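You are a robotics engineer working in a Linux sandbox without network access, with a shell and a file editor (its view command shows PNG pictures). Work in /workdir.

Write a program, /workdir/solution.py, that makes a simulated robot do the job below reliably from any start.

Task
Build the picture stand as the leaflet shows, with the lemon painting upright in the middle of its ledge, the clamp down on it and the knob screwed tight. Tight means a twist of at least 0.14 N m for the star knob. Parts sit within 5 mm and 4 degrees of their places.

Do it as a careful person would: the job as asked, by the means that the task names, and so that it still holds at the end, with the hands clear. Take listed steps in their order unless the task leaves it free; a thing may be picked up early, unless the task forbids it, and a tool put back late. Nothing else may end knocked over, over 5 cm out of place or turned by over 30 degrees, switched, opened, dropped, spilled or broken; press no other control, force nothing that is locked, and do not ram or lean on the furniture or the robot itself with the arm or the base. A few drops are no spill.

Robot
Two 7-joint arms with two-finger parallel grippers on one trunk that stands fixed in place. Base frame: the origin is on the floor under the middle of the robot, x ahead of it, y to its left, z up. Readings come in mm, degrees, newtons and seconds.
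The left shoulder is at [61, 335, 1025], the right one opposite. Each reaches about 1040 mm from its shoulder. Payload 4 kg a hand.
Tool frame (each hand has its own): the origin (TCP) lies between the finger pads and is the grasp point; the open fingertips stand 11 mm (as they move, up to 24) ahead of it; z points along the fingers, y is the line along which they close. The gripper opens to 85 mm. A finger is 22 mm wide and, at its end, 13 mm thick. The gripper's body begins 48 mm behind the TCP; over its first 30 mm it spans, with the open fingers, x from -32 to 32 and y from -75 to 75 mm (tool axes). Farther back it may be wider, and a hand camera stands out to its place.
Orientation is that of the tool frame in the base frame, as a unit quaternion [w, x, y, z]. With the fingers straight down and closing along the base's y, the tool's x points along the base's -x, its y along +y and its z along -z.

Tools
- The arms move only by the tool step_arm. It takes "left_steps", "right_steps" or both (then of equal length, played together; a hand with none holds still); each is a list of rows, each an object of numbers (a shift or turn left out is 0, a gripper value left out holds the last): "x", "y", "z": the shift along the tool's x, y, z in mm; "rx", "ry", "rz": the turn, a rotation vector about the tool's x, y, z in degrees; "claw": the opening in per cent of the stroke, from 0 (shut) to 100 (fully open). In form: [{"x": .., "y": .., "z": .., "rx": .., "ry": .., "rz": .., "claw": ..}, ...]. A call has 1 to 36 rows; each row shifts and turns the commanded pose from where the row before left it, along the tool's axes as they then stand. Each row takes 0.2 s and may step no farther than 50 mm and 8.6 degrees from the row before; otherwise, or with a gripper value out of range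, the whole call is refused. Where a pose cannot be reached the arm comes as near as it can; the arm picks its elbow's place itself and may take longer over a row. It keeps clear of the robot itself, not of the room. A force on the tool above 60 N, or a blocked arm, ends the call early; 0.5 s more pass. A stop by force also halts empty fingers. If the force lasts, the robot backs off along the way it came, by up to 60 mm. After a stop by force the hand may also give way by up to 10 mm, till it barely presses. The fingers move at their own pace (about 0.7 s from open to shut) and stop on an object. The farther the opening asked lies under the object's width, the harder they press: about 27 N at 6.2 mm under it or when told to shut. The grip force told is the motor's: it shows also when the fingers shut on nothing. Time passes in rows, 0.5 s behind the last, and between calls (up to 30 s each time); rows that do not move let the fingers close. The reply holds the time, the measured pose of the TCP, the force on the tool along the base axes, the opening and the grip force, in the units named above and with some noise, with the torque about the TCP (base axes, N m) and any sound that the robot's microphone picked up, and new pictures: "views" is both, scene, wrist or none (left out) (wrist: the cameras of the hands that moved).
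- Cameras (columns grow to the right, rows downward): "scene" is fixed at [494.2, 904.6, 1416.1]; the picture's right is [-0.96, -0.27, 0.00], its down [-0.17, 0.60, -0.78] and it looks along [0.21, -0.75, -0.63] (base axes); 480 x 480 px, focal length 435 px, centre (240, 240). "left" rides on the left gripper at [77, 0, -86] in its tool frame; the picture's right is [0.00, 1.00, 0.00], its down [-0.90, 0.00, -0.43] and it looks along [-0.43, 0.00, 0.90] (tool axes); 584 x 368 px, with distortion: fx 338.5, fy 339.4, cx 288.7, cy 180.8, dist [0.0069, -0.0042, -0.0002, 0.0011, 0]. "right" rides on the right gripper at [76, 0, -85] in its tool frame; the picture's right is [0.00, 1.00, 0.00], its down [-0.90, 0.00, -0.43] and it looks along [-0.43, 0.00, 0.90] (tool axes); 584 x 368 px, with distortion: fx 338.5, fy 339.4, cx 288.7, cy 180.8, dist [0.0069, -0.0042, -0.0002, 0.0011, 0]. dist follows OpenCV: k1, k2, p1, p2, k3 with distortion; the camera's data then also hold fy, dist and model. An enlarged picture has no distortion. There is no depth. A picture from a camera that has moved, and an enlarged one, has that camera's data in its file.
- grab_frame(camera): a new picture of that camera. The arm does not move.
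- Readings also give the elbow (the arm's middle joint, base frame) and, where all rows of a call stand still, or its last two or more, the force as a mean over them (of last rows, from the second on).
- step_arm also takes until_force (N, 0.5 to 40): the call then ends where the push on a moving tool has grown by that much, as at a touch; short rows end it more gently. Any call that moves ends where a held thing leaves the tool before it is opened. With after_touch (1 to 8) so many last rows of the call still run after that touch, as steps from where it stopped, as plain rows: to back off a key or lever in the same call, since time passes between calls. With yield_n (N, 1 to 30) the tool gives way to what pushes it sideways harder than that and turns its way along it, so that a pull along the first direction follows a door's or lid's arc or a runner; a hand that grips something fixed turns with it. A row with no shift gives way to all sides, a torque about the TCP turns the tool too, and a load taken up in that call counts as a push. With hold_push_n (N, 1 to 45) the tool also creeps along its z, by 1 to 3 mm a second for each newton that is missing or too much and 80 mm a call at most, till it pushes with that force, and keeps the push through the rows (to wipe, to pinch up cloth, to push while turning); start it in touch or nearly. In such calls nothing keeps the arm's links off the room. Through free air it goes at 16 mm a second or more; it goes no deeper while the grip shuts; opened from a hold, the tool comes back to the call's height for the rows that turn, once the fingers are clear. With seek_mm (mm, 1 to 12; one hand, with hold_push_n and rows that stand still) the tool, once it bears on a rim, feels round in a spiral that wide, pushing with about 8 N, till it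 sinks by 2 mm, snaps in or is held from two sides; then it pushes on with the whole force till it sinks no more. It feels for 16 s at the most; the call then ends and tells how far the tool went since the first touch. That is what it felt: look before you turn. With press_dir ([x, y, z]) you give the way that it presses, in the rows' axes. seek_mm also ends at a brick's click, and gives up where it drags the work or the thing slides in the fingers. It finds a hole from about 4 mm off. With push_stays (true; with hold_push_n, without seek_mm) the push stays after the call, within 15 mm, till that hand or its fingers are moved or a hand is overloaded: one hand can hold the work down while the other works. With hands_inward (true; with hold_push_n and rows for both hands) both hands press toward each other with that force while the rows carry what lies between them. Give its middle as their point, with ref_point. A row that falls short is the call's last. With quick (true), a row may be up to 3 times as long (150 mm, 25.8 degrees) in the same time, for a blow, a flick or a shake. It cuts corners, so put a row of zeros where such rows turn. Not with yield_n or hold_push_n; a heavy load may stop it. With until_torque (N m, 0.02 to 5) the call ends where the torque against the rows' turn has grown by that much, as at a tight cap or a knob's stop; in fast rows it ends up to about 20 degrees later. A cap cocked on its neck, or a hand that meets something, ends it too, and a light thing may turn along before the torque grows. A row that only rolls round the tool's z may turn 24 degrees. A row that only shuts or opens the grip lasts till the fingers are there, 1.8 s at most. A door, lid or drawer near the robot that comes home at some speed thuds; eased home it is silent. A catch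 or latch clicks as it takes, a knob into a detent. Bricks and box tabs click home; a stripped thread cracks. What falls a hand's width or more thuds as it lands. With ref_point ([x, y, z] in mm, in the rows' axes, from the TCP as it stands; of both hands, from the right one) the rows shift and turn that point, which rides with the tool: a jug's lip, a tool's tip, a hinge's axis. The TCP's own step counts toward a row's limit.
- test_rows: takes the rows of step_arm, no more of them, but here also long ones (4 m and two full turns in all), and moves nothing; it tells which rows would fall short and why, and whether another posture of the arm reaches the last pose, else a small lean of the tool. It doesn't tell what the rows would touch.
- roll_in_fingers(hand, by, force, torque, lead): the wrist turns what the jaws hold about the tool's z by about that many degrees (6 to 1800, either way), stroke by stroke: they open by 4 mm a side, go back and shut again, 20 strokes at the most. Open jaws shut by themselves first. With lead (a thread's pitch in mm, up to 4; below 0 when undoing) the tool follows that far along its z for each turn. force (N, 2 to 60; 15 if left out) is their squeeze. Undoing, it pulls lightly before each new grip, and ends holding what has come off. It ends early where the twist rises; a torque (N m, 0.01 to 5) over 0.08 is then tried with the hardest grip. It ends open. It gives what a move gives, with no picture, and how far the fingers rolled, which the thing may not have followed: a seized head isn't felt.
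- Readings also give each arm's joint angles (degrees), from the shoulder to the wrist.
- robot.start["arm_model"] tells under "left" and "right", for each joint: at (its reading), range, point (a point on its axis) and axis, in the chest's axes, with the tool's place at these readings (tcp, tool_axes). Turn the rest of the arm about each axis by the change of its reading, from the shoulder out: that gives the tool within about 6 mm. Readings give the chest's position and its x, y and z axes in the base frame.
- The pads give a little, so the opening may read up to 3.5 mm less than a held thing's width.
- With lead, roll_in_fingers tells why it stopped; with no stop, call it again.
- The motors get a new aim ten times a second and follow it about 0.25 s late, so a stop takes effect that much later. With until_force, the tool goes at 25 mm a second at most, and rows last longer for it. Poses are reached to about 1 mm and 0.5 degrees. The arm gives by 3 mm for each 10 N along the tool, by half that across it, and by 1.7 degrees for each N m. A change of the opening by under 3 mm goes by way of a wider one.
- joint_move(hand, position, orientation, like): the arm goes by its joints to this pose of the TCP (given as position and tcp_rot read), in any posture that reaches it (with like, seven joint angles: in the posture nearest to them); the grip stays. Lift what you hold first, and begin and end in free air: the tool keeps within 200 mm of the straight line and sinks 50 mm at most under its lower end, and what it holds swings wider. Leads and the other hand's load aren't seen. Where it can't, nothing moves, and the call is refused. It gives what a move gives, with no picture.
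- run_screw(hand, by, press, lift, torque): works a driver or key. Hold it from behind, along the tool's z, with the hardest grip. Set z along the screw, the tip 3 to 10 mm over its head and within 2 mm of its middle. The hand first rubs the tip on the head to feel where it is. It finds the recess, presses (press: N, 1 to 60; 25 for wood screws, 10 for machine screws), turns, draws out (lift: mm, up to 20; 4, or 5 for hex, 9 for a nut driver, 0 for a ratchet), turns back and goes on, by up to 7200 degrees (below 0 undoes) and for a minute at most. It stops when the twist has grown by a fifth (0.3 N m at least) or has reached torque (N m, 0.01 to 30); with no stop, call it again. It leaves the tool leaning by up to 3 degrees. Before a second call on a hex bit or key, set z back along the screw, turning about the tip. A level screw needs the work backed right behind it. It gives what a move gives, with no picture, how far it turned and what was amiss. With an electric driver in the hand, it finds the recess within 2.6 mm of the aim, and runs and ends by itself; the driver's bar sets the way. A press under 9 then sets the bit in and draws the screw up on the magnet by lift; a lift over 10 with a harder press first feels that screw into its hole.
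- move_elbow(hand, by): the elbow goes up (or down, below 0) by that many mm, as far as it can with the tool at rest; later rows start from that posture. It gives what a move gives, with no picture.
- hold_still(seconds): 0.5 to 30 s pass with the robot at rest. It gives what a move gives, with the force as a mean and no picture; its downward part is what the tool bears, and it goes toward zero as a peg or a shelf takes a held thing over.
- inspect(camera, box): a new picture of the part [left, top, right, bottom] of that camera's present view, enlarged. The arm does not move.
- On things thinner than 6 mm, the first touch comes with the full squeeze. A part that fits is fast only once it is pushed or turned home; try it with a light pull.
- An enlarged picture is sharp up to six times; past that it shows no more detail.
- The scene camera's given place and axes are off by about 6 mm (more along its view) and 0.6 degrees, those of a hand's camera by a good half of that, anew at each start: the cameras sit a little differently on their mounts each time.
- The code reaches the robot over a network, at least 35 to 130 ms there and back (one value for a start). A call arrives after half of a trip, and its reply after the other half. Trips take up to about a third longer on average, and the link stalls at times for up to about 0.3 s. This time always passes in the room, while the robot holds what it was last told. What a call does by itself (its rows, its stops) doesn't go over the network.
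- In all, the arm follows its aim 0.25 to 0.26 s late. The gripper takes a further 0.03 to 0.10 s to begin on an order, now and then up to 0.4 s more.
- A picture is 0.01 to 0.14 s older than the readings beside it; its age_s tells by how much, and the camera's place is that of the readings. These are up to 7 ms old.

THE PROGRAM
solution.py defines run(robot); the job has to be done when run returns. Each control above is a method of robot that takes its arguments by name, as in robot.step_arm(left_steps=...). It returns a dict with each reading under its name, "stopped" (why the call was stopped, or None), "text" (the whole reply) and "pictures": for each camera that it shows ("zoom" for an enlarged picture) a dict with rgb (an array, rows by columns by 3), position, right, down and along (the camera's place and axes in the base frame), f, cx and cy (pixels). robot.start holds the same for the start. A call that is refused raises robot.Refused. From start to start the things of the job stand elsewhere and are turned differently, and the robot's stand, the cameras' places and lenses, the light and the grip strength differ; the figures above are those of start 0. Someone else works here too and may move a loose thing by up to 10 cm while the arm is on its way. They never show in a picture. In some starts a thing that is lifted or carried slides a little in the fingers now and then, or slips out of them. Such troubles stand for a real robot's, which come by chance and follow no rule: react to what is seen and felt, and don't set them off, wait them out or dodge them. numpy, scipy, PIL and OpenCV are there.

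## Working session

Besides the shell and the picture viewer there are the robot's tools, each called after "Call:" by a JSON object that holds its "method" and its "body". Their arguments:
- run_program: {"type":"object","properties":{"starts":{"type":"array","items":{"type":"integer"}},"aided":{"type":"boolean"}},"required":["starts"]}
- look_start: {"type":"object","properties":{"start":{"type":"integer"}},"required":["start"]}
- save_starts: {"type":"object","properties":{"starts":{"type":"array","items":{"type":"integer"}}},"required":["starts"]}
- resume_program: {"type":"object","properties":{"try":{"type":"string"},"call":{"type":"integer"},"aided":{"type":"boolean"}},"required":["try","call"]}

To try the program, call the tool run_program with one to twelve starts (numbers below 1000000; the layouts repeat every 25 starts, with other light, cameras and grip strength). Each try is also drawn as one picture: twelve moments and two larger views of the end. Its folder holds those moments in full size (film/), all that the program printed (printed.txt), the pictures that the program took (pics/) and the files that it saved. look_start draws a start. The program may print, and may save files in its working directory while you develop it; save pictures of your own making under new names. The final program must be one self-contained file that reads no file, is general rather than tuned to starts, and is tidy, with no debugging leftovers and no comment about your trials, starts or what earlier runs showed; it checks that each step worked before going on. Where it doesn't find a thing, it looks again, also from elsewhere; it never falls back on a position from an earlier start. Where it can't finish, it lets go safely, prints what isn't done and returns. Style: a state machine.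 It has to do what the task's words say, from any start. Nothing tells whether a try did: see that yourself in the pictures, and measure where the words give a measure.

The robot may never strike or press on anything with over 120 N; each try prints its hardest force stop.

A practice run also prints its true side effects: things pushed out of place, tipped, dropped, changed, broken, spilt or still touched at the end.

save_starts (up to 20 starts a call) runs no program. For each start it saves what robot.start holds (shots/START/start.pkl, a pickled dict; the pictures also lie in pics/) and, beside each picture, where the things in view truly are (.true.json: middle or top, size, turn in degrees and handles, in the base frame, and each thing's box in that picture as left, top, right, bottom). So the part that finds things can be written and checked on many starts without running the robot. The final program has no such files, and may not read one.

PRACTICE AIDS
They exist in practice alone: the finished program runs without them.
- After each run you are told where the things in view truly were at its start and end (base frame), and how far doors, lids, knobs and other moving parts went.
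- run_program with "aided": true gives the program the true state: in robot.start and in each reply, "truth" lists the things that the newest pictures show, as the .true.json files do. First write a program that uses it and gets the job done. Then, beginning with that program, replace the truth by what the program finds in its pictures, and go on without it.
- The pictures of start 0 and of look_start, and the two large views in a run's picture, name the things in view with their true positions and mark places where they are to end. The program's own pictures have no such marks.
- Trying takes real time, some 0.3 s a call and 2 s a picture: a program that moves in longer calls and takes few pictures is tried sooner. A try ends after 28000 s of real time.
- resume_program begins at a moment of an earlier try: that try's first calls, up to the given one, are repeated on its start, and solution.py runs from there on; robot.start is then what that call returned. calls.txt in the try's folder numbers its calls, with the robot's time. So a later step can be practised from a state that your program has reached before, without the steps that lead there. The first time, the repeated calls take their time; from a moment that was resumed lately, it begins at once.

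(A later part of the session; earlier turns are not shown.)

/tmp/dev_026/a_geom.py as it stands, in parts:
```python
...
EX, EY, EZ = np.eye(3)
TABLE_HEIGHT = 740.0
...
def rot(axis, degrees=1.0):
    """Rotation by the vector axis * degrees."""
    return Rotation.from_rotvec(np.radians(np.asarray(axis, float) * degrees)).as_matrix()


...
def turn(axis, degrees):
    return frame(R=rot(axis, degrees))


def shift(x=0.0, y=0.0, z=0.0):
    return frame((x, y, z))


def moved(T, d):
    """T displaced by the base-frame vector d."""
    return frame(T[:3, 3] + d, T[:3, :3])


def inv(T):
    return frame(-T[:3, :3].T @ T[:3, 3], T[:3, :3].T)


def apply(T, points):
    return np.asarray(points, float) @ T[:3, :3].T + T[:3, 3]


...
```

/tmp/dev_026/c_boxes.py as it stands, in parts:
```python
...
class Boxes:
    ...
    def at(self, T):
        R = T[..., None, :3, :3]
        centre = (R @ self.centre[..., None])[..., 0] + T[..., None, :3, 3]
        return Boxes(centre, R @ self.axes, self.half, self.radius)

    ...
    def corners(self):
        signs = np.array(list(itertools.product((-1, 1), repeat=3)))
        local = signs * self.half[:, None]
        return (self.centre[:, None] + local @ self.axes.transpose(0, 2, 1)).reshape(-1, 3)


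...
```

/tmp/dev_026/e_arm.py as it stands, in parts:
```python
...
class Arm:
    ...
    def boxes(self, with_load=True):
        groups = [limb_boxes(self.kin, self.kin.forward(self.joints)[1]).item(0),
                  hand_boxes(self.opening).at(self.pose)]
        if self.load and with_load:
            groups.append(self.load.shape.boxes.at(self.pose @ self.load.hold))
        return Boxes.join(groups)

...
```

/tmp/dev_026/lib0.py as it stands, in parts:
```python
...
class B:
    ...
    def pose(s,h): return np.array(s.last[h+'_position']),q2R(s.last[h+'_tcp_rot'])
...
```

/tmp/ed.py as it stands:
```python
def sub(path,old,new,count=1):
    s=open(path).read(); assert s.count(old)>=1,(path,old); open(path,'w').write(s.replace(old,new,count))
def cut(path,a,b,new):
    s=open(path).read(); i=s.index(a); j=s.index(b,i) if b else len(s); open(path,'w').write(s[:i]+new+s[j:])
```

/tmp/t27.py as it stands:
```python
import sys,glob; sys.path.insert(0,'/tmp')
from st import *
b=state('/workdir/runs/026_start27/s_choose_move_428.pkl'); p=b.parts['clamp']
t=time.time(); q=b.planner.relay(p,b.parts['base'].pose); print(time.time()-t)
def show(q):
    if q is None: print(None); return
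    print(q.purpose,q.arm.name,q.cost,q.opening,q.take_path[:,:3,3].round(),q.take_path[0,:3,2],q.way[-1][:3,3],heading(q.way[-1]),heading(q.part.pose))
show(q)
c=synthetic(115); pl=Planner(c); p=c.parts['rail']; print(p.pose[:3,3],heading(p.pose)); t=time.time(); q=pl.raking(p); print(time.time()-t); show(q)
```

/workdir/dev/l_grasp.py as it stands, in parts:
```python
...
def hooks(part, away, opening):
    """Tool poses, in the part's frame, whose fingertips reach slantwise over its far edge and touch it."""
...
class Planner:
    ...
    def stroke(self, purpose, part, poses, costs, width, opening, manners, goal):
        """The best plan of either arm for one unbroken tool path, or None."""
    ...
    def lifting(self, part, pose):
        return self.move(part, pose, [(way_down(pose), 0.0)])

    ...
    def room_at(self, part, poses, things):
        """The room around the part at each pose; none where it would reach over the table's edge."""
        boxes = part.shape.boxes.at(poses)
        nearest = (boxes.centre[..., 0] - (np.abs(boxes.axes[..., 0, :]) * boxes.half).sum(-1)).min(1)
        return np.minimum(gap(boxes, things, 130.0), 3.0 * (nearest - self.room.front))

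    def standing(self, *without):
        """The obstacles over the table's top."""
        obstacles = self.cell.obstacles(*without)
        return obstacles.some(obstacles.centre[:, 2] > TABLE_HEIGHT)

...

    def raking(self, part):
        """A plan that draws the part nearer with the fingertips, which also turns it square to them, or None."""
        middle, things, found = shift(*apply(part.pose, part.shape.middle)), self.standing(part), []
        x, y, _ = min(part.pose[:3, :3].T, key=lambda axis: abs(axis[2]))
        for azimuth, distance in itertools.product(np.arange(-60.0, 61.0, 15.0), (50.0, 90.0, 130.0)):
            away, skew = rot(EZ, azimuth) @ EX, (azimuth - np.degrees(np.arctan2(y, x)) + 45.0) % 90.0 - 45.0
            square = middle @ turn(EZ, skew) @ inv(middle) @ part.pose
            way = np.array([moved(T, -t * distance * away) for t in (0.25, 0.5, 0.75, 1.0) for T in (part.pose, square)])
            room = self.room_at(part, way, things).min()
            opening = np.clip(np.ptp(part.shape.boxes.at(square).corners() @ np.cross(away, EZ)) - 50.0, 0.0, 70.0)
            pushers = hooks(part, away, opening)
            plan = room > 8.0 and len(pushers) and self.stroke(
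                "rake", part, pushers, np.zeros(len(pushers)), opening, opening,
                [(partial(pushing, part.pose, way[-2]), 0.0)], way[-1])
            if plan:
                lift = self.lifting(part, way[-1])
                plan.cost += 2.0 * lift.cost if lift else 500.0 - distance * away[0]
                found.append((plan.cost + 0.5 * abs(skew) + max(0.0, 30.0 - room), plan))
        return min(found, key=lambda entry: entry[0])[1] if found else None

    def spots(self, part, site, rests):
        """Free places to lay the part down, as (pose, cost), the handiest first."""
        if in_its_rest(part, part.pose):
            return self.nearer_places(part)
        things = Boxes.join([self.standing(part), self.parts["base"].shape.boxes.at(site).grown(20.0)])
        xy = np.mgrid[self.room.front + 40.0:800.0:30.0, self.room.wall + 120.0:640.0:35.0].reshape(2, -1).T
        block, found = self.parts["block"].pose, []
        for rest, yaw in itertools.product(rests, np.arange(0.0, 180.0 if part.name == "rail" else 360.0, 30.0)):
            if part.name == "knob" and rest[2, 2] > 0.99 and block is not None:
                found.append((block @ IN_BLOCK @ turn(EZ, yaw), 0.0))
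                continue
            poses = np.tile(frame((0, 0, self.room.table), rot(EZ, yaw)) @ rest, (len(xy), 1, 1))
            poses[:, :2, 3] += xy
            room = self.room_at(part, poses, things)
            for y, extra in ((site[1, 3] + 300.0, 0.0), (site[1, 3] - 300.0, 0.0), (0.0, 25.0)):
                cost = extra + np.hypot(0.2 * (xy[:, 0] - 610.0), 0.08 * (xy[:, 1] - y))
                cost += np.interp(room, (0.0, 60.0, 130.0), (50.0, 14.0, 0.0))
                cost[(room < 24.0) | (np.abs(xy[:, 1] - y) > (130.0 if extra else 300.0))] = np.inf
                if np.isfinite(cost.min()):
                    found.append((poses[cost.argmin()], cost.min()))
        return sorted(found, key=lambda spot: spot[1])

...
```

```bash
cd /workdir; cat > /tmp/e1.py <<'EOF'
exec(open('/tmp/ed.py').read())
L='/workdir/dev/l_grasp.py'
cut(L,'    def raking(self, part):','    def spots(','''    def raking(self, part):
        """A plan that draws the part nearer with the fingertips, which also turns it square to them, or None."""
        middle, things, found = shift(*apply(part.pose, part.shape.middle)), self.standing(part), []
        x, y, _ = min(part.pose[:3, :3].T, key=lambda axis: abs(axis[2]))
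        for azimuth, distance in itertools.product(np.arange(-60.0, 61.0, 15.0), (50.0, 90.0, 130.0)):
            away, skew = rot(EZ, azimuth) @ EX, (azimuth - np.degrees(np.arctan2(y, x)) + 45.0) % 90.0 - 45.0
            square = middle @ turn(EZ, skew) @ inv(middle) @ part.pose
            way = [moved(T, -t * distance * away) for t in (0.25, 0.5, 0.75, 1.0) for T in (part.pose, square)]
            room = self.room_at(part, np.array(way), things).min()
            opening = np.clip(np.ptp(part.shape.boxes.at(square).corners() @ np.cross(away, EZ)) - 40.0, 0.0, 70.0)
            pushers = hooks(part, away, opening)
            plan = room > 8.0 and len(pushers) and self.stroke(
                "rake", part, pushers, 2.0 * ((part.pose @ pushers)[:, 2, 3] - TABLE_HEIGHT), opening, opening,
                [(partial(pushing, part.pose, way[-2]), 0.0)], way[-1])
            if plan:
                lift = self.lifting(part, way[-1])
                plan.cost += 2.0 * lift.cost if lift else 500.0 - distance * away[0]
                found.append((plan.cost + 0.5 * abs(skew) + max(0.0, 30.0 - room), plan))
        return min(found, key=lambda entry: entry[0])[1] if found else None

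''')
EOF
python3 /tmp/e1.py; export OPENBLAS_NUM_THREADS=1; python3 /tmp/t27.py 2>&1 | tail -30; grep -v ^site /tmp/syn1.txt | cut -c1-300 | tail -n +21
```

```text
24.947069883346558
rake right 171.17473191560128 10.000000022343713 [[ 896. -123.  835.]
 [ 920. -130.  810.]
 [ 944. -136.  786.]
 [ 936. -134.  786.]
 [ 919. -130.  786.]
 [ 902. -125.  786.]
 [ 888. -121.  786.]
 [ 871. -117.  803.]
 [ 847. -110.  828.]] [ 0.68 -0.18 -0.71] [ 832.19 -106.32  756.4 ] -105.00000000000001 -107.12626276641222
[779.64 618.93 740.  ] -83.99449911585482
1.1959118843078613
rake left 82.44698283980946 70.0 [[796. 609. 815.]
 [818. 597. 790.]
 [839. 585. 765.]
 [832. 589. 765.]
 [805. 604. 765.]
 [778. 620. 765.]
 [754. 634. 765.]
 [739. 642. 783.]
 [717. 655. 808.]] [ 0.61 -0.35 -0.71] [701.7  663.93 740.  ] -119.99999999999999 -83.99449911585482
== 120 [612.  83.] -90 42s [mast->r101 [ 610. -380.]] base l8 mast r29 right l31 left  l76 ledge l26 rail l45 [DRAW r36 tip 18 by [-42.   0.] -26 grasp [  3.   0. 164.] 12s] paint r87 clamp r17 knob r30 68
== 121 [625.  91.] -83 35s base l7 mast l56 right l27 left  l63 [ledge->l30 [623. 353.]] ledge l23 rail l60 [DRAW r16 tip 10 by [0. 0.] -13 grasp [  8.   0. 160.] 8s] paint r50 [clamp->r78 [ 544. -215.]] clamp r15 knob r32 91
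== 122 [625.  67.] -83 30s base r14 mast l28 right l28 left  l61 [ledge->r28 [ 646. -419.]] ledge r16 rail l56 [DRAW r30 tip 18 by [-20.   0.] 13 grasp [ -8.   0. 160.] 9s] paint l71 clamp r16 knob r31 58
== 123 [645.  15.] -87 50s [mast->l52 [706. 301.]] [rail NO RELAY] base r14 mast l25 right l36 left  l38 [ledge->r42 [ 646. -371.]] ledge r24 [rail NO RELAY] rail ---- [DRAW r19 tip 10 by [-34.  24.] 26 grasp [-12.   0. 164.] 16s] paint l103 clamp r17 knob r35 93
== 124 [653. 113.] -88 22s base l3 mast l46 right l26 left  l64 ledge l19 rail l38 paint l85 clamp r37 knob r31 27
== 125 [645.  -9.] -87 40s base r3 mast l26 right l26 left  l33 [ledge->r31 [ 646. -519.]] ledge r18 rail l42 [DRAW r32 tip 18 by [0. 0.] -26 grasp [ 12.   0. 164.] 8s] paint r45 [clamp->r28 [596. 288.]] clamp l15 knob r42 88
```

```bash
cd /workdir; kill 4134; ./build.sh abcdefghijklmno y_dev.py; echo /workdir/runs/026_start27/s_choose_move_428.pkl > dev/RESUME; export OPENBLAS_NUM_THREADS=1; (nice python3 /tmp/t24.py 115 123 126 127 128 129 130 131 132 133 134 135 136 137 138 139 140 141 142 143 144 145 > /tmp/syn2.txt 2>&1 &)
```

```text
3247 ../solution.py
```

Call:
{"method": "resume_program", "body": {"try": "runs/026_start27", "call": 428}}

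```text
start 27: the program ran to its end; ended at 1312 s after 174 calls; force stops 0; side effects: none; picture: runs/027_start27/film.png
truly, at the start (base frame, mm): stand base middle [672.0, 64.0, 766.0], turned 166.0 degrees; long mast middle [671.0, 261.0, 747.0], turned -92.0 degrees; side post middle [708.0, 357.0, 748.0], turned -88.0 degrees; side post middle [629.0, 416.0, 748.0], turned -86.0 degrees; canvas ledge middle [545.0, -230.0, 758.0], turned 91.0 degrees; top rail middle [653.0, 488.0, 749.0], turned -3.0 degrees; lemon painting middle [795.0, -235.0, 826.0], turned -88.0 degrees; canvas clamp middle [903.0, -126.0, 769.0], turned -107.0 degrees; star knob middle [685.0, -161.0, 761.0], turned -3.0 degrees; knob block middle [695.0, -245.0, 749.0], turned -90.0 degrees; painting rest middle [795.0, -235.0, 751.0], turned -88.0 degrees
truly, at the end (base frame, mm): stand base middle [612.0, 52.0, 766.0], turned -90.0 degrees; long mast middle [616.0, 50.0, 900.0], turned -90.0 degrees; side post middle [604.0, 141.0, 847.0], turned -90.0 degrees; canvas ledge middle [581.0, 51.0, 806.0], turned -90.0 degrees; top rail middle [623.0, 49.0, 926.0], turned -90.0 degrees; lemon painting middle [589.0, 51.0, 881.0], turned -90.0 degrees; canvas clamp middle [621.0, 48.0, 980.0], turned -90.0 degrees; star knob middle [609.0, 48.0, 996.0], turned 73.0 degrees
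  0.2 -1.4]
    at clamp 2.0 False [ 0.  -0.1 -0.7]
    at clamp -0.1 False [ 0.2 -0.8  4.7]
    [521] base 0.68 [-0.1 -0.1 0. ]; painting 1057 0.71 0.69 [ 0.7 -0.6 -0. -1.8 -0. -0.3]; HELD clamp 939 0.60 0.55 d[-0.1 -0. -0.3 -0. -0.1 0. ] at[ 1.3 2. -0.1 -0.7 0.1 -0. ]
    [527] base 0.68 [ 0.2 0.1 -0. ]; clamp 837 0.62 0.51 [ 0.9 2.5 -0.3 -1.6 -0.1 -0.2]
    seated clamp [2.6 1.6]
[527] t=1004 cpu=84 choose_move
[527] t=1004 cpu=84 take knob right cost 24 w 27 grasp [-0. -0. 54.] [ 0.  0. -1.] fits
    [531] confirm knob 184 0.74 0.72 [ 0.2 -0.4 -0.  -0.   0.   1. ]
    [533] confirm knob 196 0.74 0.72 [ 0.1  0.3 -0.  -0.   0.   0.4]
    [535] confirm knob 210 0.59 0.58 [-0.1 -0.1 -0.   0.  -0.  -0.4]
[538] t=1027 cpu=85 carry
    [541] base 0.84 [ 0.4 -0.4 -0. ]; clamp 457 0.67 0.65 [ 1.5 2.4 -0.5 -1.4 -0.  0. ]
[546] t=1041 cpu=86 start_thread
    [550] base 0.83 [-0.4 0.3 -0. ]; clamp 1061 0.66 0.63 [ 0.6 2.3 -0.6 -1.6 -0. -0.1]; HELD knob 530 0.56 0.42 d[ 0.5 0. -0.9 0.1 0.4 -0.1] at[ -0.5  0.6  33.1  -0.1  0.6 -120. ]
    [557] base 0.83 [-0.1 0.2 0.1]; clamp 1237 0.68 0.65 [ 0.8 2.2 -0.5 -1.7 0.  0. ]; HELD knob 482 0.48 0.32 d[-0.4 0.  0.3 -0.1 0.3 0. ] at[ 1.5  0.6  4.6 -1.1  1.9 158. ]
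    [561] base 0.83 [-0.1 -0.1 0. ]; clamp 1271 0.68 0.66 [ 0.9 2.2 -0.5 -1.6 0.  0.1]; HELD knob 475 0.49 0.36 d[ 0.2 0.  0.1 0.1 -0.1 0. ] at[ 0.8  0.6 -0.6 -0.3  2.7 157.8]
    touch False -4.6 [-0.5 -0.5  1.3]
    turned -7.7 [-2.  -0.1  2.9]
    [570] base 0.82 [ 0.1 -0.2 0.1]; clamp 1402 0.66 0.54 [ 0.5 1.5 -0.5 -1.6 0.  0.3]; HELD knob 373 0.60 0.54 d[ 0.3 0. -0.1 -0. -0.2 0.1] at[  0.5  0.4  -7.5  -0.7  -1.8 -163.7]
    pull False -5.0 [1.1 0.6 2.3]
[571] t=1103 cpu=106 tighten
    [574] base 0.82 [ 0.3 0.2 -0. ]; knob 526 0.66 0.61 [ 0.8 -0. -8.2 -1.6 0.6 16.4]
    [580] base 0.81 [ 0.6 0.1 -0. ]; knob 522 0.62 0.60 [ 1.6  0.2 -10.5 -1.5  0.8 20.4]
    height -7.5 None
    [586] base 0.81 [ 0.4 0. -0. ]; knob 502 0.64 0.61 [ 2.1  0. -13.  -1.5  0.7 28. ]
    height -10.07 None
   [588 roll_in_fingers] STOP the twist at the wrist rose to the torque asked for
    [592] base 0.81 [ 0.3 0.3 -0. ]; knob 518 0.66 0.64 [ 3.1  0. -13.2 -1.5  0.6 36.8]
    height -10.22 the twist at the wrist rose to the torque asked for
[593] t=1286 cpu=111 choose_move
[593] t=1286 cpu=111 finish
    [599] base 0.62 [-0.7 -0.5 -0.1]; right post 230 0.33 0.33 [-0. -0.2 0. -0.9 -0.1 -0.1]; knob 406 0.57 0.53 [ 3.1  0.2 -14.  -1.5  0.6 36.8]
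The stand is built and the knob is tight
```

```bash
cd /workdir; head -50 runs/027_start27/printed.txt | cut -c1-220
```

```text
[428] t=771 cpu=5 choose_move
[428] t=771 cpu=30 rake clamp right cost 171 w 10 grasp [ -1. -29.  58.] [-0.   0.7  0.7] [ 832. -106.]
    [433] confirm clamp 68 0.79 0.77 [ 0.1 -0.   0.6 -0.   0.3 -0. ]
    [435] confirm clamp 45 0.82 0.82 [-0.2 -0.   0.1  0.  -0.   0. ]
    [437] confirm clamp 33 0.46 0.45 [ 0.  -0.   0.6 -0.   1.2 -0. ]
[440] t=826 cpu=31 search
    [450] confirm base 927 0.84 0.84 [-0.1 -0.4 -0.  -0.   0.  -0. ]
    [450] confirm knob 342 0.6 0.59 [ 0.1  0.2 -0.  -0.   0.  -0.8]
    [450] confirm block 502 0.6 0.55 [-0.5  0.1 -0.  -0.  -0.   0.2]
    clamp [0.65, 0.42]
    clamp [0.66, 0.63, 0.6, 0.6, 0.44, 0.44, 0.39, 0.57, 0.43, 0.41, 0.36, 0.37, 0.4, 0.33, 0.38, 0.37]
    [450] found clamp [ 857. -112.  769.] up [ 0. -1.  0.]
[450] t=847 cpu=58 choose_move
[450] t=847 cpu=77 take clamp right cost 38 w 50 grasp [  0. -24.   4.] [0.  0.9 0.5] [ 598. -350.]
    [453] confirm clamp 332 0.6 0.52 [ 0.1  0.   1.1  0.   0.6 -0. ]
    [455] confirm clamp 334 0.55 0.51 [ 0.2 -0.  -0.2 -0.  -0.9  0. ]
    [457] confirm clamp 339 0.75 0.74 [-0.1  0.  -0.3  0.   0.3  0. ]
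[461] t=894 cpu=77 carry
[468] t=912 cpu=78 set_down
    [481] confirm clamp 785 0.6 0.57 [ 0.6  0.   0.3  0.  -0.3  0. ]
[481] t=927 cpu=79 search
[481] t=927 cpu=79 choose_move
[481] t=927 cpu=79 take clamp right cost 15 w 50 grasp [ 0. -8. 27.] [0. 1. 0.] fits
    [489] confirm clamp 438 0.72 0.68 [-0.5  0.  -0.1  0.   0.5 -0. ]
    [491] confirm clamp 461 0.66 0.64 [ 0.1  0.   0.3 -0.  -0.1  0. ]
    [493] confirm clamp 387 0.62 0.49 [-0.1  0.  -0.1  0.   0.1  0. ]
[497] t=957 cpu=80 carry
    [500] base 0.66 [-0.7 -0.1 0.1]; painting 1137 0.70 0.68 [ 0.8 -0.3 0.1 -1.9 -0.1 -0.3]
[505] t=975 cpu=81 insert
    [509] base 0.69 [0.7 0.7 0.1]; painting 1178 0.70 0.68 [ 0.7 -0.3 0.1 -1.8 -0.1 -0.3]; HELD clamp 706 0.76 0.74 d[-0.1 -0. -0. -0.1 -0.2 0. ] at[ 0.7 -0.8 121.1  0.2  0.2 -0. ]
    [513] base 0.69 [-0.3 0.  0. ]; painting 1328 0.70 0.69 [ 0.7 -0.3 0.1 -1.8 -0.1 -0.3]; HELD clamp 972 0.71 0.68 d[ 0.2 -0.1 0.  0.  0.  0.1] at[ 1.6 4.6 96.6 -0.9 -0. -0. ]
    at clamp 68.8 False [-0.2  0.2 -1.4]
    at clamp 2.0 False [ 0.  -0.1 -0.7]
    at clamp -0.1 False [ 0.2 -0.8  4.7]
    [521] base 0.68 [-0.1 -0.1 0. ]; painting 1057 0.71 0.69 [ 0.7 -0.6 -0. -1.8 -0. -0.3]; HELD clamp 939 0.60 0.55 d[-0.1 -0. -0.3 -0. -0.1 0. ] at[ 1.3 2. -0.1 -0.7 0.1 -0. ]
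    [527] base 0.68 [ 0.2 0.1 -0. ]; clamp 837 0.62 0.51 [ 0.9 2.5 -0.3 -1.6 -0.1 -0.2]
    seated clamp [2.6 1.6]
[527] t=1004 cpu=84 choose_move
[527] t=1004 cpu=84 take knob right cost 24 w 27 grasp [-0. -0. 54.] [ 0.  0. -1.] fits
    [531] confirm knob 184 0.74 0.72 [ 0.2 -0.4 -0.  -0.   0.   1. ]
    [533] confirm knob 196 0.74 0.72 [ 0.1  0.3 -0.  -0.   0.   0.4]
    [535] confirm knob 210 0.59 0.58 [-0.1 -0.1 -0.   0.  -0.  -0.4]
[538] t=1027 cpu=85 carry
    [541] base 0.84 [ 0.4 -0.4 -0. ]; clamp 457 0.67 0.65 [ 1.5 2.4 -0.5 -1.4 -0.  0. ]
[546] t=1041 cpu=86 start_thread
    [550] base 0.83 [-0.4 0.3 -0. ]; clamp 1061 0.66 0.63 [ 0.6 2.3 -0.6 -1.6 -0. -0.1]; HELD knob 530 0.56 0.42 d[ 0.5 0. -0.9 0.1 0.4 -0.1] at[ -0.5  0.6  33.1  -0.1  0.6 -120. ]
    [557] base 0.83 [-0.1 0.2 0.1]; clamp 1237 0.68 0.65 [ 0.8 2.2 -0.5 -1.7 0.  0. ]; HELD knob 482 0.48 0.32 d[-0.4 0.  0.3 -0.1 0.3 0. ] at[ 1.5  0.6  4.6 -1.1  1.9 158. ]
    [561] base 0.83 [-0.1 -0.1 0. ]; clamp 1271 0.68 0.66 [ 0.9 2.2 -0.5 -1.6 0.  0.1]; HELD knob 475 0.49 0.36 d[ 0.2 0.  0.1 0.1 -0.1 0. ] at[ 0.8  0.6 -0.6 -0.3  2.7 157.8]
    touch False -4.6 [-0.5 -0.5  1.3]
    turned -7.7 [-2.  -0.1  2.9]
```

View /workdir/runs/027_start27/film.png

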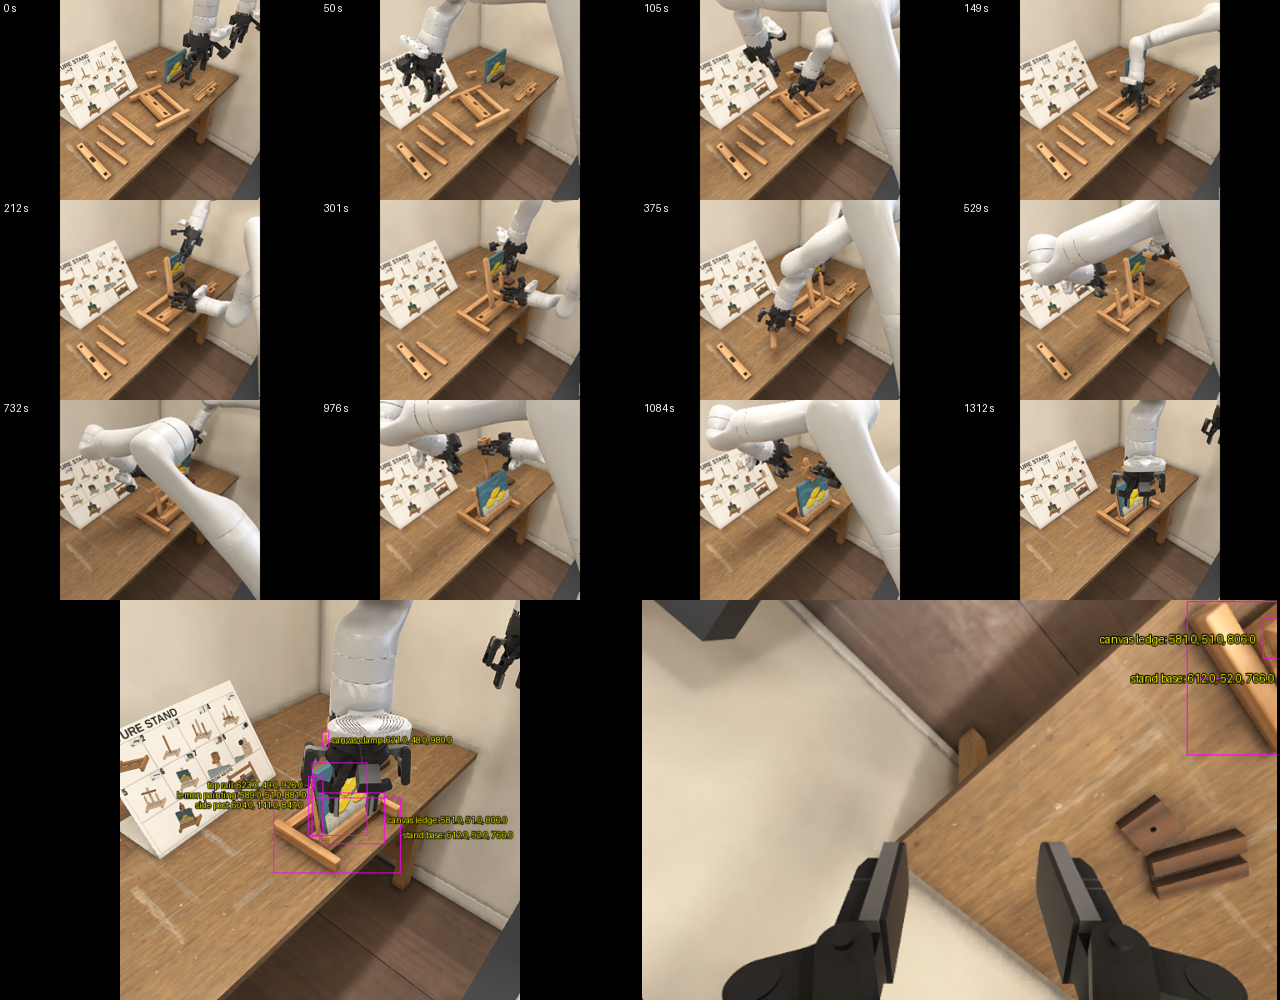

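Call:
{"method": "run_program", "body": {"starts": [12,13,14,15,16,17,18,19,20,21,22,23]}}

```text
start 12: the program ran to its end; ended at 120 s after 35 calls; force stops 0; side effects: none; picture: runs/028_start12/film.png
truly, at the start (base frame, mm): stand base middle [693.0, -28.0, 766.0], turned -90.0 degrees; long mast middle [755.0, 170.0, 747.0], turned -79.0 degrees; side post middle [704.0, 252.0, 748.0], turned -86.0 degrees; side post middle [661.0, 315.0, 748.0], turned -92.0 degrees; canvas ledge middle [617.0, -312.0, 758.0], turned -94.0 degrees; top rail middle [712.0, 466.0, 749.0], turned -104.0 degrees; lemon painting middle [931.0, -258.0, 826.0], turned -106.0 degrees; canvas clamp middle [752.0, -237.0, 769.0], turned -100.0 degrees; star knob middle [723.0, -415.0, 761.0], turned -19.0 degrees; knob block middle [745.0, -345.0, 749.0], turned -90.0 degrees
truly, at the end (base frame, mm): stand base middle [693.0, -28.0, 766.0], turned -90.0 degrees; long mast middle [755.0, 170.0, 747.0], turned -79.0 degrees; side post middle [704.0, 252.0, 748.0], turned -86.0 degrees; side post middle [661.0, 315.0, 748.0], turned -92.0 degrees; canvas ledge middle [617.0, -312.0, 758.0], turned -94.0 degrees; top rail middle [712.0, 466.0, 749.0], turned -104.0 degrees; lemon painting middle [931.0, -258.0, 826.0], turned -106.0 degrees; canvas clamp middle [752.0, -237.0, 769.0], turned -100.0 degrees
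ite
site [630. -33.] -90 571 []
site [624. -33.] -90 560 []
site [625. -33.] -83 561 []
site [645. -33.] -87 572 []
site [624. -37.] -97 601 []
[33] t=86 cpu=55 choose_move
Trouble: the place for the stand is not free
[33] t=86 cpu=55 recover
[33] t=86 cpu=55 search
[33] t=86 cpu=55 choose_site
site [630. -33.] -90 571 []
site [624. -33.] -90 560 []
site [625. -33.] -83 561 []
site [645. -33.] -87 572 []
site [624. -37.] -97 601 []
[33] t=86 cpu=79 choose_move
Trouble: the place for the stand is not free
[33] t=86 cpu=79 recover
[33] t=86 cpu=79 search
[33] t=86 cpu=79 choose_site
site [630. -33.] -90 571 []
site [624. -33.] -90 560 []
site [625. -33.] -83 561 []
site [645. -33.] -87 572 []
site [624. -37.] -97 601 []
[33] t=86 cpu=107 choose_move
Trouble: the place for the stand is not free
[33] t=86 cpu=107 recover
[33] t=86 cpu=107 search
[33] t=86 cpu=107 choose_site
site [630. -33.] -90 571 []
site [624. -33.] -90 560 []
site [625. -33.] -83 561 []
site [645. -33.] -87 572 []
site [624. -37.] -97 601 []
[33] t=86 cpu=129 choose_move
Trouble: the place for the stand is not free
[33] t=86 cpu=129 recover
[33] t=86 cpu=129 search
[33] t=86 cpu=129 choose_site
site [630. -33.] -90 571 []
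site [624. -33.] -90 560 []
site [625. -33.] -83 561 []
site [645. -33.] -87 572 []
site [624. -37.] -97 601 []
[33] t=86 cpu=157 choose_move
Trouble: the place for the stand is not free
[33] t=86 cpu=157 recover
[33] t=86 cpu=157 search
[33] t=86 cpu=157 choose_site
site [630. -33.] -90 571 []
site [624. -33.] -90 560 []
site [625. -33.] -83 561 []
site [645. -33.] -87 572 []
site [624. -37.] -97 601 []
[33] t=86 cpu=187 choose_move
Trouble: the place for the stand is not free
[33] t=86 cpu=187 recover
[33] t=86 cpu=187 search
[33] t=86 cpu=187 choose_site
site [630. -33.] -90 571 []
site [624. -33.] -90 560 []
site [625. -33.] -83 561 []
site [645. -33.] -87 572 []
site [624. -37.] -97 601 []
[33] t=86 cpu=217 choose_move
Trouble: the place for the stand is not free
[33] t=86 cpu=217 recover
[33] t=86 cpu=217 search
[33] t=86 cpu=217 choose_site
site [630. -33.] -90 571 []
site [624. -33.] -90 560 []
site [625. -33.] -83 561 []
site [645. -33.] -87 572 []
site [624. -37.] -97 601 []
[33] t=86 cpu=245 choose_move
Trouble: the place for the stand is not free
[33] t=86 cpu=245 give_up
Not done: fitting the mast, fitting the right post, fitting the left post, fitting the ledge, fitting the rail, fitting the painting, fitting the clamp, fitting the knob, tightening the knob

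start 13: the program ran to its end; ended at 383 s after 71 calls; force stops 0; side effects: none; picture: runs/028_start13/film.png
truly, at the start (base frame, mm): stand base middle [689.0, -75.0, 766.0], turned -89.0 degrees; long mast middle [719.0, 134.0, 747.0], turned -92.0 degrees; side post middle [713.0, 196.0, 748.0], turned -87.0 degrees; side post middle [731.0, 275.0, 748.0], turned -98.0 degrees; canvas ledge middle [604.0, -384.0, 758.0], turned -83.0 degrees; top rail middle [652.0, 417.0, 749.0], turned -64.0 degrees; lemon painting middle [922.0, -326.0, 826.0], turned -81.0 degrees; canvas clamp middle [860.0, -151.0, 769.0], turned 57.0 degrees; star knob middle [741.0, -265.0, 761.0], turned 69.0 degrees; knob block middle [745.0, -395.0, 749.0], turned -90.0 degrees
truly, at the end (base frame, mm): stand base middle [689.0, -75.0, 766.0], turned -89.0 degrees; long mast middle [719.0, 134.0, 747.0], turned -92.0 degrees; side post middle [713.0, 196.0, 748.0], turned -87.0 degrees; side post middle [731.0, 275.0, 748.0], turned -98.0 degrees; canvas ledge middle [604.0, -384.0, 758.0], turned -83.0 degrees; top rail middle [652.0, 417.0, 749.0], turned -64.0 degrees; lemon painting middle [922.0, -326.0, 826.0], turned -81.0 degrees; canvas clamp middle [574.0, 288.0, 769.0], turned 180.0 degrees; star knob middle [741.0, -265.0, 761.0], turned 69.0 degrees
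set_down
    [61] confirm clamp 876 0.66 0.65 [ 0.1  0.  -1.3  0.   0.2  0. ]
[61] t=152 cpu=97 search
[61] t=152 cpu=97 choose_move
Trouble: the place for the stand is not free
[61] t=152 cpu=97 recover
[62] t=154 cpu=97 search
[62] t=154 cpu=97 choose_site
site [630. -49.] -90 934 []
site [624. -49.] -90 886 []
site [625. -61.] -83 2809 []
site [645. -57.] -87 893 []
site [624. -53.] -97 894 []
[62] t=154 cpu=139 choose_move
Trouble: the place for the stand is not free
[62] t=154 cpu=139 recover
[63] t=185 cpu=139 search
[63] t=185 cpu=139 choose_site
site [630. -49.] -90 934 []
site [624. -49.] -90 886 []
site [625. -61.] -83 2809 []
site [645. -57.] -87 893 []
site [624. -53.] -97 894 []
[63] t=185 cpu=188 choose_move
Trouble: the place for the stand is not free
[63] t=185 cpu=188 recover
[64] t=217 cpu=188 search
[64] t=217 cpu=188 choose_site
site [630. -49.] -90 934 []
site [624. -49.] -90 886 []
site [625. -61.] -83 2809 []
site [645. -57.] -87 893 []
site [624. -53.] -97 894 []
[64] t=217 cpu=239 choose_move
Trouble: the place for the stand is not free
[64] t=217 cpu=239 recover
[65] t=248 cpu=239 search
[65] t=248 cpu=239 choose_site
site [630. -49.] -90 934 []
site [624. -49.] -90 886 []
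site [625. -61.] -83 2809 []
site [645. -57.] -87 893 []
site [624. -53.] -97 894 []
[65] t=248 cpu=286 choose_move
Trouble: the place for the stand is not free
[65] t=248 cpu=286 recover
[66] t=280 cpu=286 search
[66] t=280 cpu=286 choose_site
site [630. -49.] -90 934 []
site [624. -49.] -90 886 []
site [625. -61.] -83 2809 []
site [645. -57.] -87 893 []
site [624. -53.] -97 894 []
[66] t=280 cpu=333 choose_move
Trouble: the place for the stand is not free
[66] t=280 cpu=333 recover
[67] t=312 cpu=333 search
[67] t=312 cpu=333 choose_site
site [630. -49.] -90 934 []
site [624. -49.] -90 886 []
site [625. -61.] -83 2809 []
site [645. -57.] -87 893 []
site [624. -53.] -97 894 []
[67] t=312 cpu=378 choose_move
Trouble: the place for the stand is not free
[67] t=312 cpu=378 recover
[68] t=343 cpu=378 search
[68] t=343 cpu=378 choose_site
site [630. -49.] -90 934 []
site [624. -49.] -90 886 []
site [625. -61.] -83 2809 []
site [645. -57.] -87 893 []
site [624. -53.] -97 894 []
[68] t=343 cpu=421 choose_move
Trouble: the place for the stand is not free
[68] t=343 cpu=421 give_up
Not done: fitting the mast, fitting the right post, fitting the left post, fitting the ledge, fitting the rail, fitting the painting, fitting the clamp, fitting the knob, tightening the knob

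start 14: the program ran to its end; ended at 1289 s after 546 calls; force stops 0; side effects: none; picture: runs/028_start14/film.png
truly, at the start (base frame, mm): stand base middle [707.0, 147.0, 766.0], turned 103.0 degrees; long mast middle [650.0, 342.0, 747.0], turned -91.0 degrees; side post middle [738.0, 408.0, 748.0], turned -88.0 degrees; side post middle [647.0, 476.0, 748.0], turned -98.0 degrees; canvas ledge middle [565.0, -178.0, 758.0], turned 61.0 degrees; top rail middle [604.0, 621.0, 749.0], turned 114.0 degrees; lemon painting middle [819.0, -170.0, 826.0], turned -82.0 degrees; canvas clamp middle [719.0, -110.0, 769.0], turned -45.0 degrees; star knob middle [714.0, -284.0, 761.0], turned 113.0 degrees; knob block middle [695.0, -195.0, 749.0], turned -90.0 degrees
truly, at the end (base frame, mm): stand base middle [624.0, 91.0, 766.0], turned -83.0 degrees; long mast middle [628.0, 90.0, 900.0], turned -84.0 degrees; side post middle [606.0, 179.0, 847.0], turned -83.0 degrees; side post middle [626.0, 0.0, 847.0], turned -84.0 degrees; canvas ledge middle [593.0, 87.0, 806.0], turned -84.0 degrees; top rail middle [635.0, 91.0, 926.0], turned -83.0 degrees; lemon painting middle [601.0, 88.0, 881.0], turned -84.0 degrees; canvas clamp middle [633.0, 90.0, 980.0], turned -83.0 degrees; star knob middle [621.0, 89.0, 996.0], turned 80.0 degrees
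.5 False [-0.7  0.6  0.2]
    at clamp 3.6 False [-0.8 -1.1 -0.3]
    at clamp 0.2 False [-0.7  0.5  3.6]
    [462] base 0.64 [ 0.3 0.2 -0. ]; painting 434 0.75 0.74 [ 1.3 0.7 -0.1 -1.6 -0.1 0.2]; HELD clamp 810 0.54 0.47 d[-0.2 0.  0.1 0.1 0.6 -0.1] at[ 0.1 3.6 0.1 -0.3 -0.1 -0.3]
    [468] base 0.63 [0.3 0.4 0.1]; right post 209 0.32 0.32 [-0. -0.3 0. -0.9 0. -0. ]; clamp 788 0.64 0.51 [ 0.5 3. -0.6 -1.4 -0.3 -0.6]
    seated clamp [3.1 1.5]
[468] t=983 cpu=204 choose_move
[468] t=983 cpu=204 take knob right cost 25 w 27 grasp [-0.  0. 54.] [ 0.  0. -1.] fits
    [474] confirm knob 197 0.72 0.64 [ 0.2 -0.2 -0.   0.  -0.   1.8]
    [476] confirm knob 209 0.7 0.67 [-0.  -0.1 -0.  -0.  -0.   0.1]
    [478] confirm knob 234 0.54 0.5 [ 0.1  0.2 -0.   0.   0.  -0.2]
[481] t=1010 cpu=204 carry
    [484] base 0.69 [-0.4 -0.3 0.1]; clamp 472 0.60 0.60 [-0.6 3.3 -0.1 -1.4 -0.1 0. ]
[489] t=1026 cpu=205 start_thread
    [493] base 0.72 [0.8 0.2 0.1]; clamp 1172 0.67 0.64 [-0.7 3.1 -0.2 -1.4 -0.1 -0.2]; HELD knob 523 0.49 0.45 d[-0.7 0.  1.  0.  2. -0. ] at[ 0.2 -0.5 30.6 -1.  -2.1 -60. ]
    [499] base 0.72 [-0.5 -0.2 0. ]; clamp 1248 0.64 0.61 [-0.1 3.4 -0.6 -1.3 -0.1 -0.2]; HELD knob 449 0.44 0.33 d[ 0.1 0. -0.2 -0.1 -0.3 -0. ] at[-0.3 -0.5 3.8 -1.6 0.6 43. ]
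    [503] base 0.71 [ 0.3 -0.1 -0. ]; clamp 1267 0.64 0.62 [-0.3 3.5 -0.5 -1.2 -0. -0.1]; HELD knob 447 0.47 0.35 d[ 0.1 0.  0.1 -0.1 -0.3 -0. ] at[-1. -1.7 -1.6 -1.7 1. 43. ]
    touch True -2.9 [-1.1 -1.3  0.5]
    turned -8.3 [-2.8  0.8  2.2]
    [512] base 0.64 [-0.6 -1.  0.4]; clamp 1144 0.67 0.61 [-1.1 2.9 -0.8 -1.3 -0. -0.1]; HELD knob 453 0.54 0.37 d[ 0.8 0. -0.4 -0.1 -1.4 -0. ] at[-1.6 -0.4 -8.5 -2.  1.5 83.6]
    pull False -4.8 [ 1.1 -0.4  1.3]
[513] t=1086 cpu=228 tighten
    [516] base 0.71 [ 0.  1.2 -0.4]; knob 600 0.55 0.53 [-1.1 -0.4 -9.3 -1.5 0. 23.7]
    [522] base 0.70 [ 0.6 0.1 -0.1]; knob 583 0.56 0.52 [ 0.2 -0.1 -11.2 -1.3  0.2 35.1]
    height -7.3 None
    [528] base 0.71 [ 0.2 0.2 -0. ]; knob 560 0.58 0.49 [ 0.6 -0.2 -13.1 -1.4  0.2 36.8]
    height -9.25 None
   [530 roll_in_fingers] STOP the twist at the wrist rose to the torque asked for
    [534] base 0.72 [ 0.6 -0.3 0.1]; knob 548 0.56 0.49 [ 1.3  0.1 -13.8 -1.3  0.9 38.5]
    height -10.04 the twist at the wrist rose to the torque asked for
[535] t=1268 cpu=234 choose_move
[535] t=1268 cpu=234 finish
    [541] base 0.69 [-0.9 0.3 0.1]; knob 342 0.56 0.47 [ 1.8 -0.2 -14.9 -1.4  1.  38.5]
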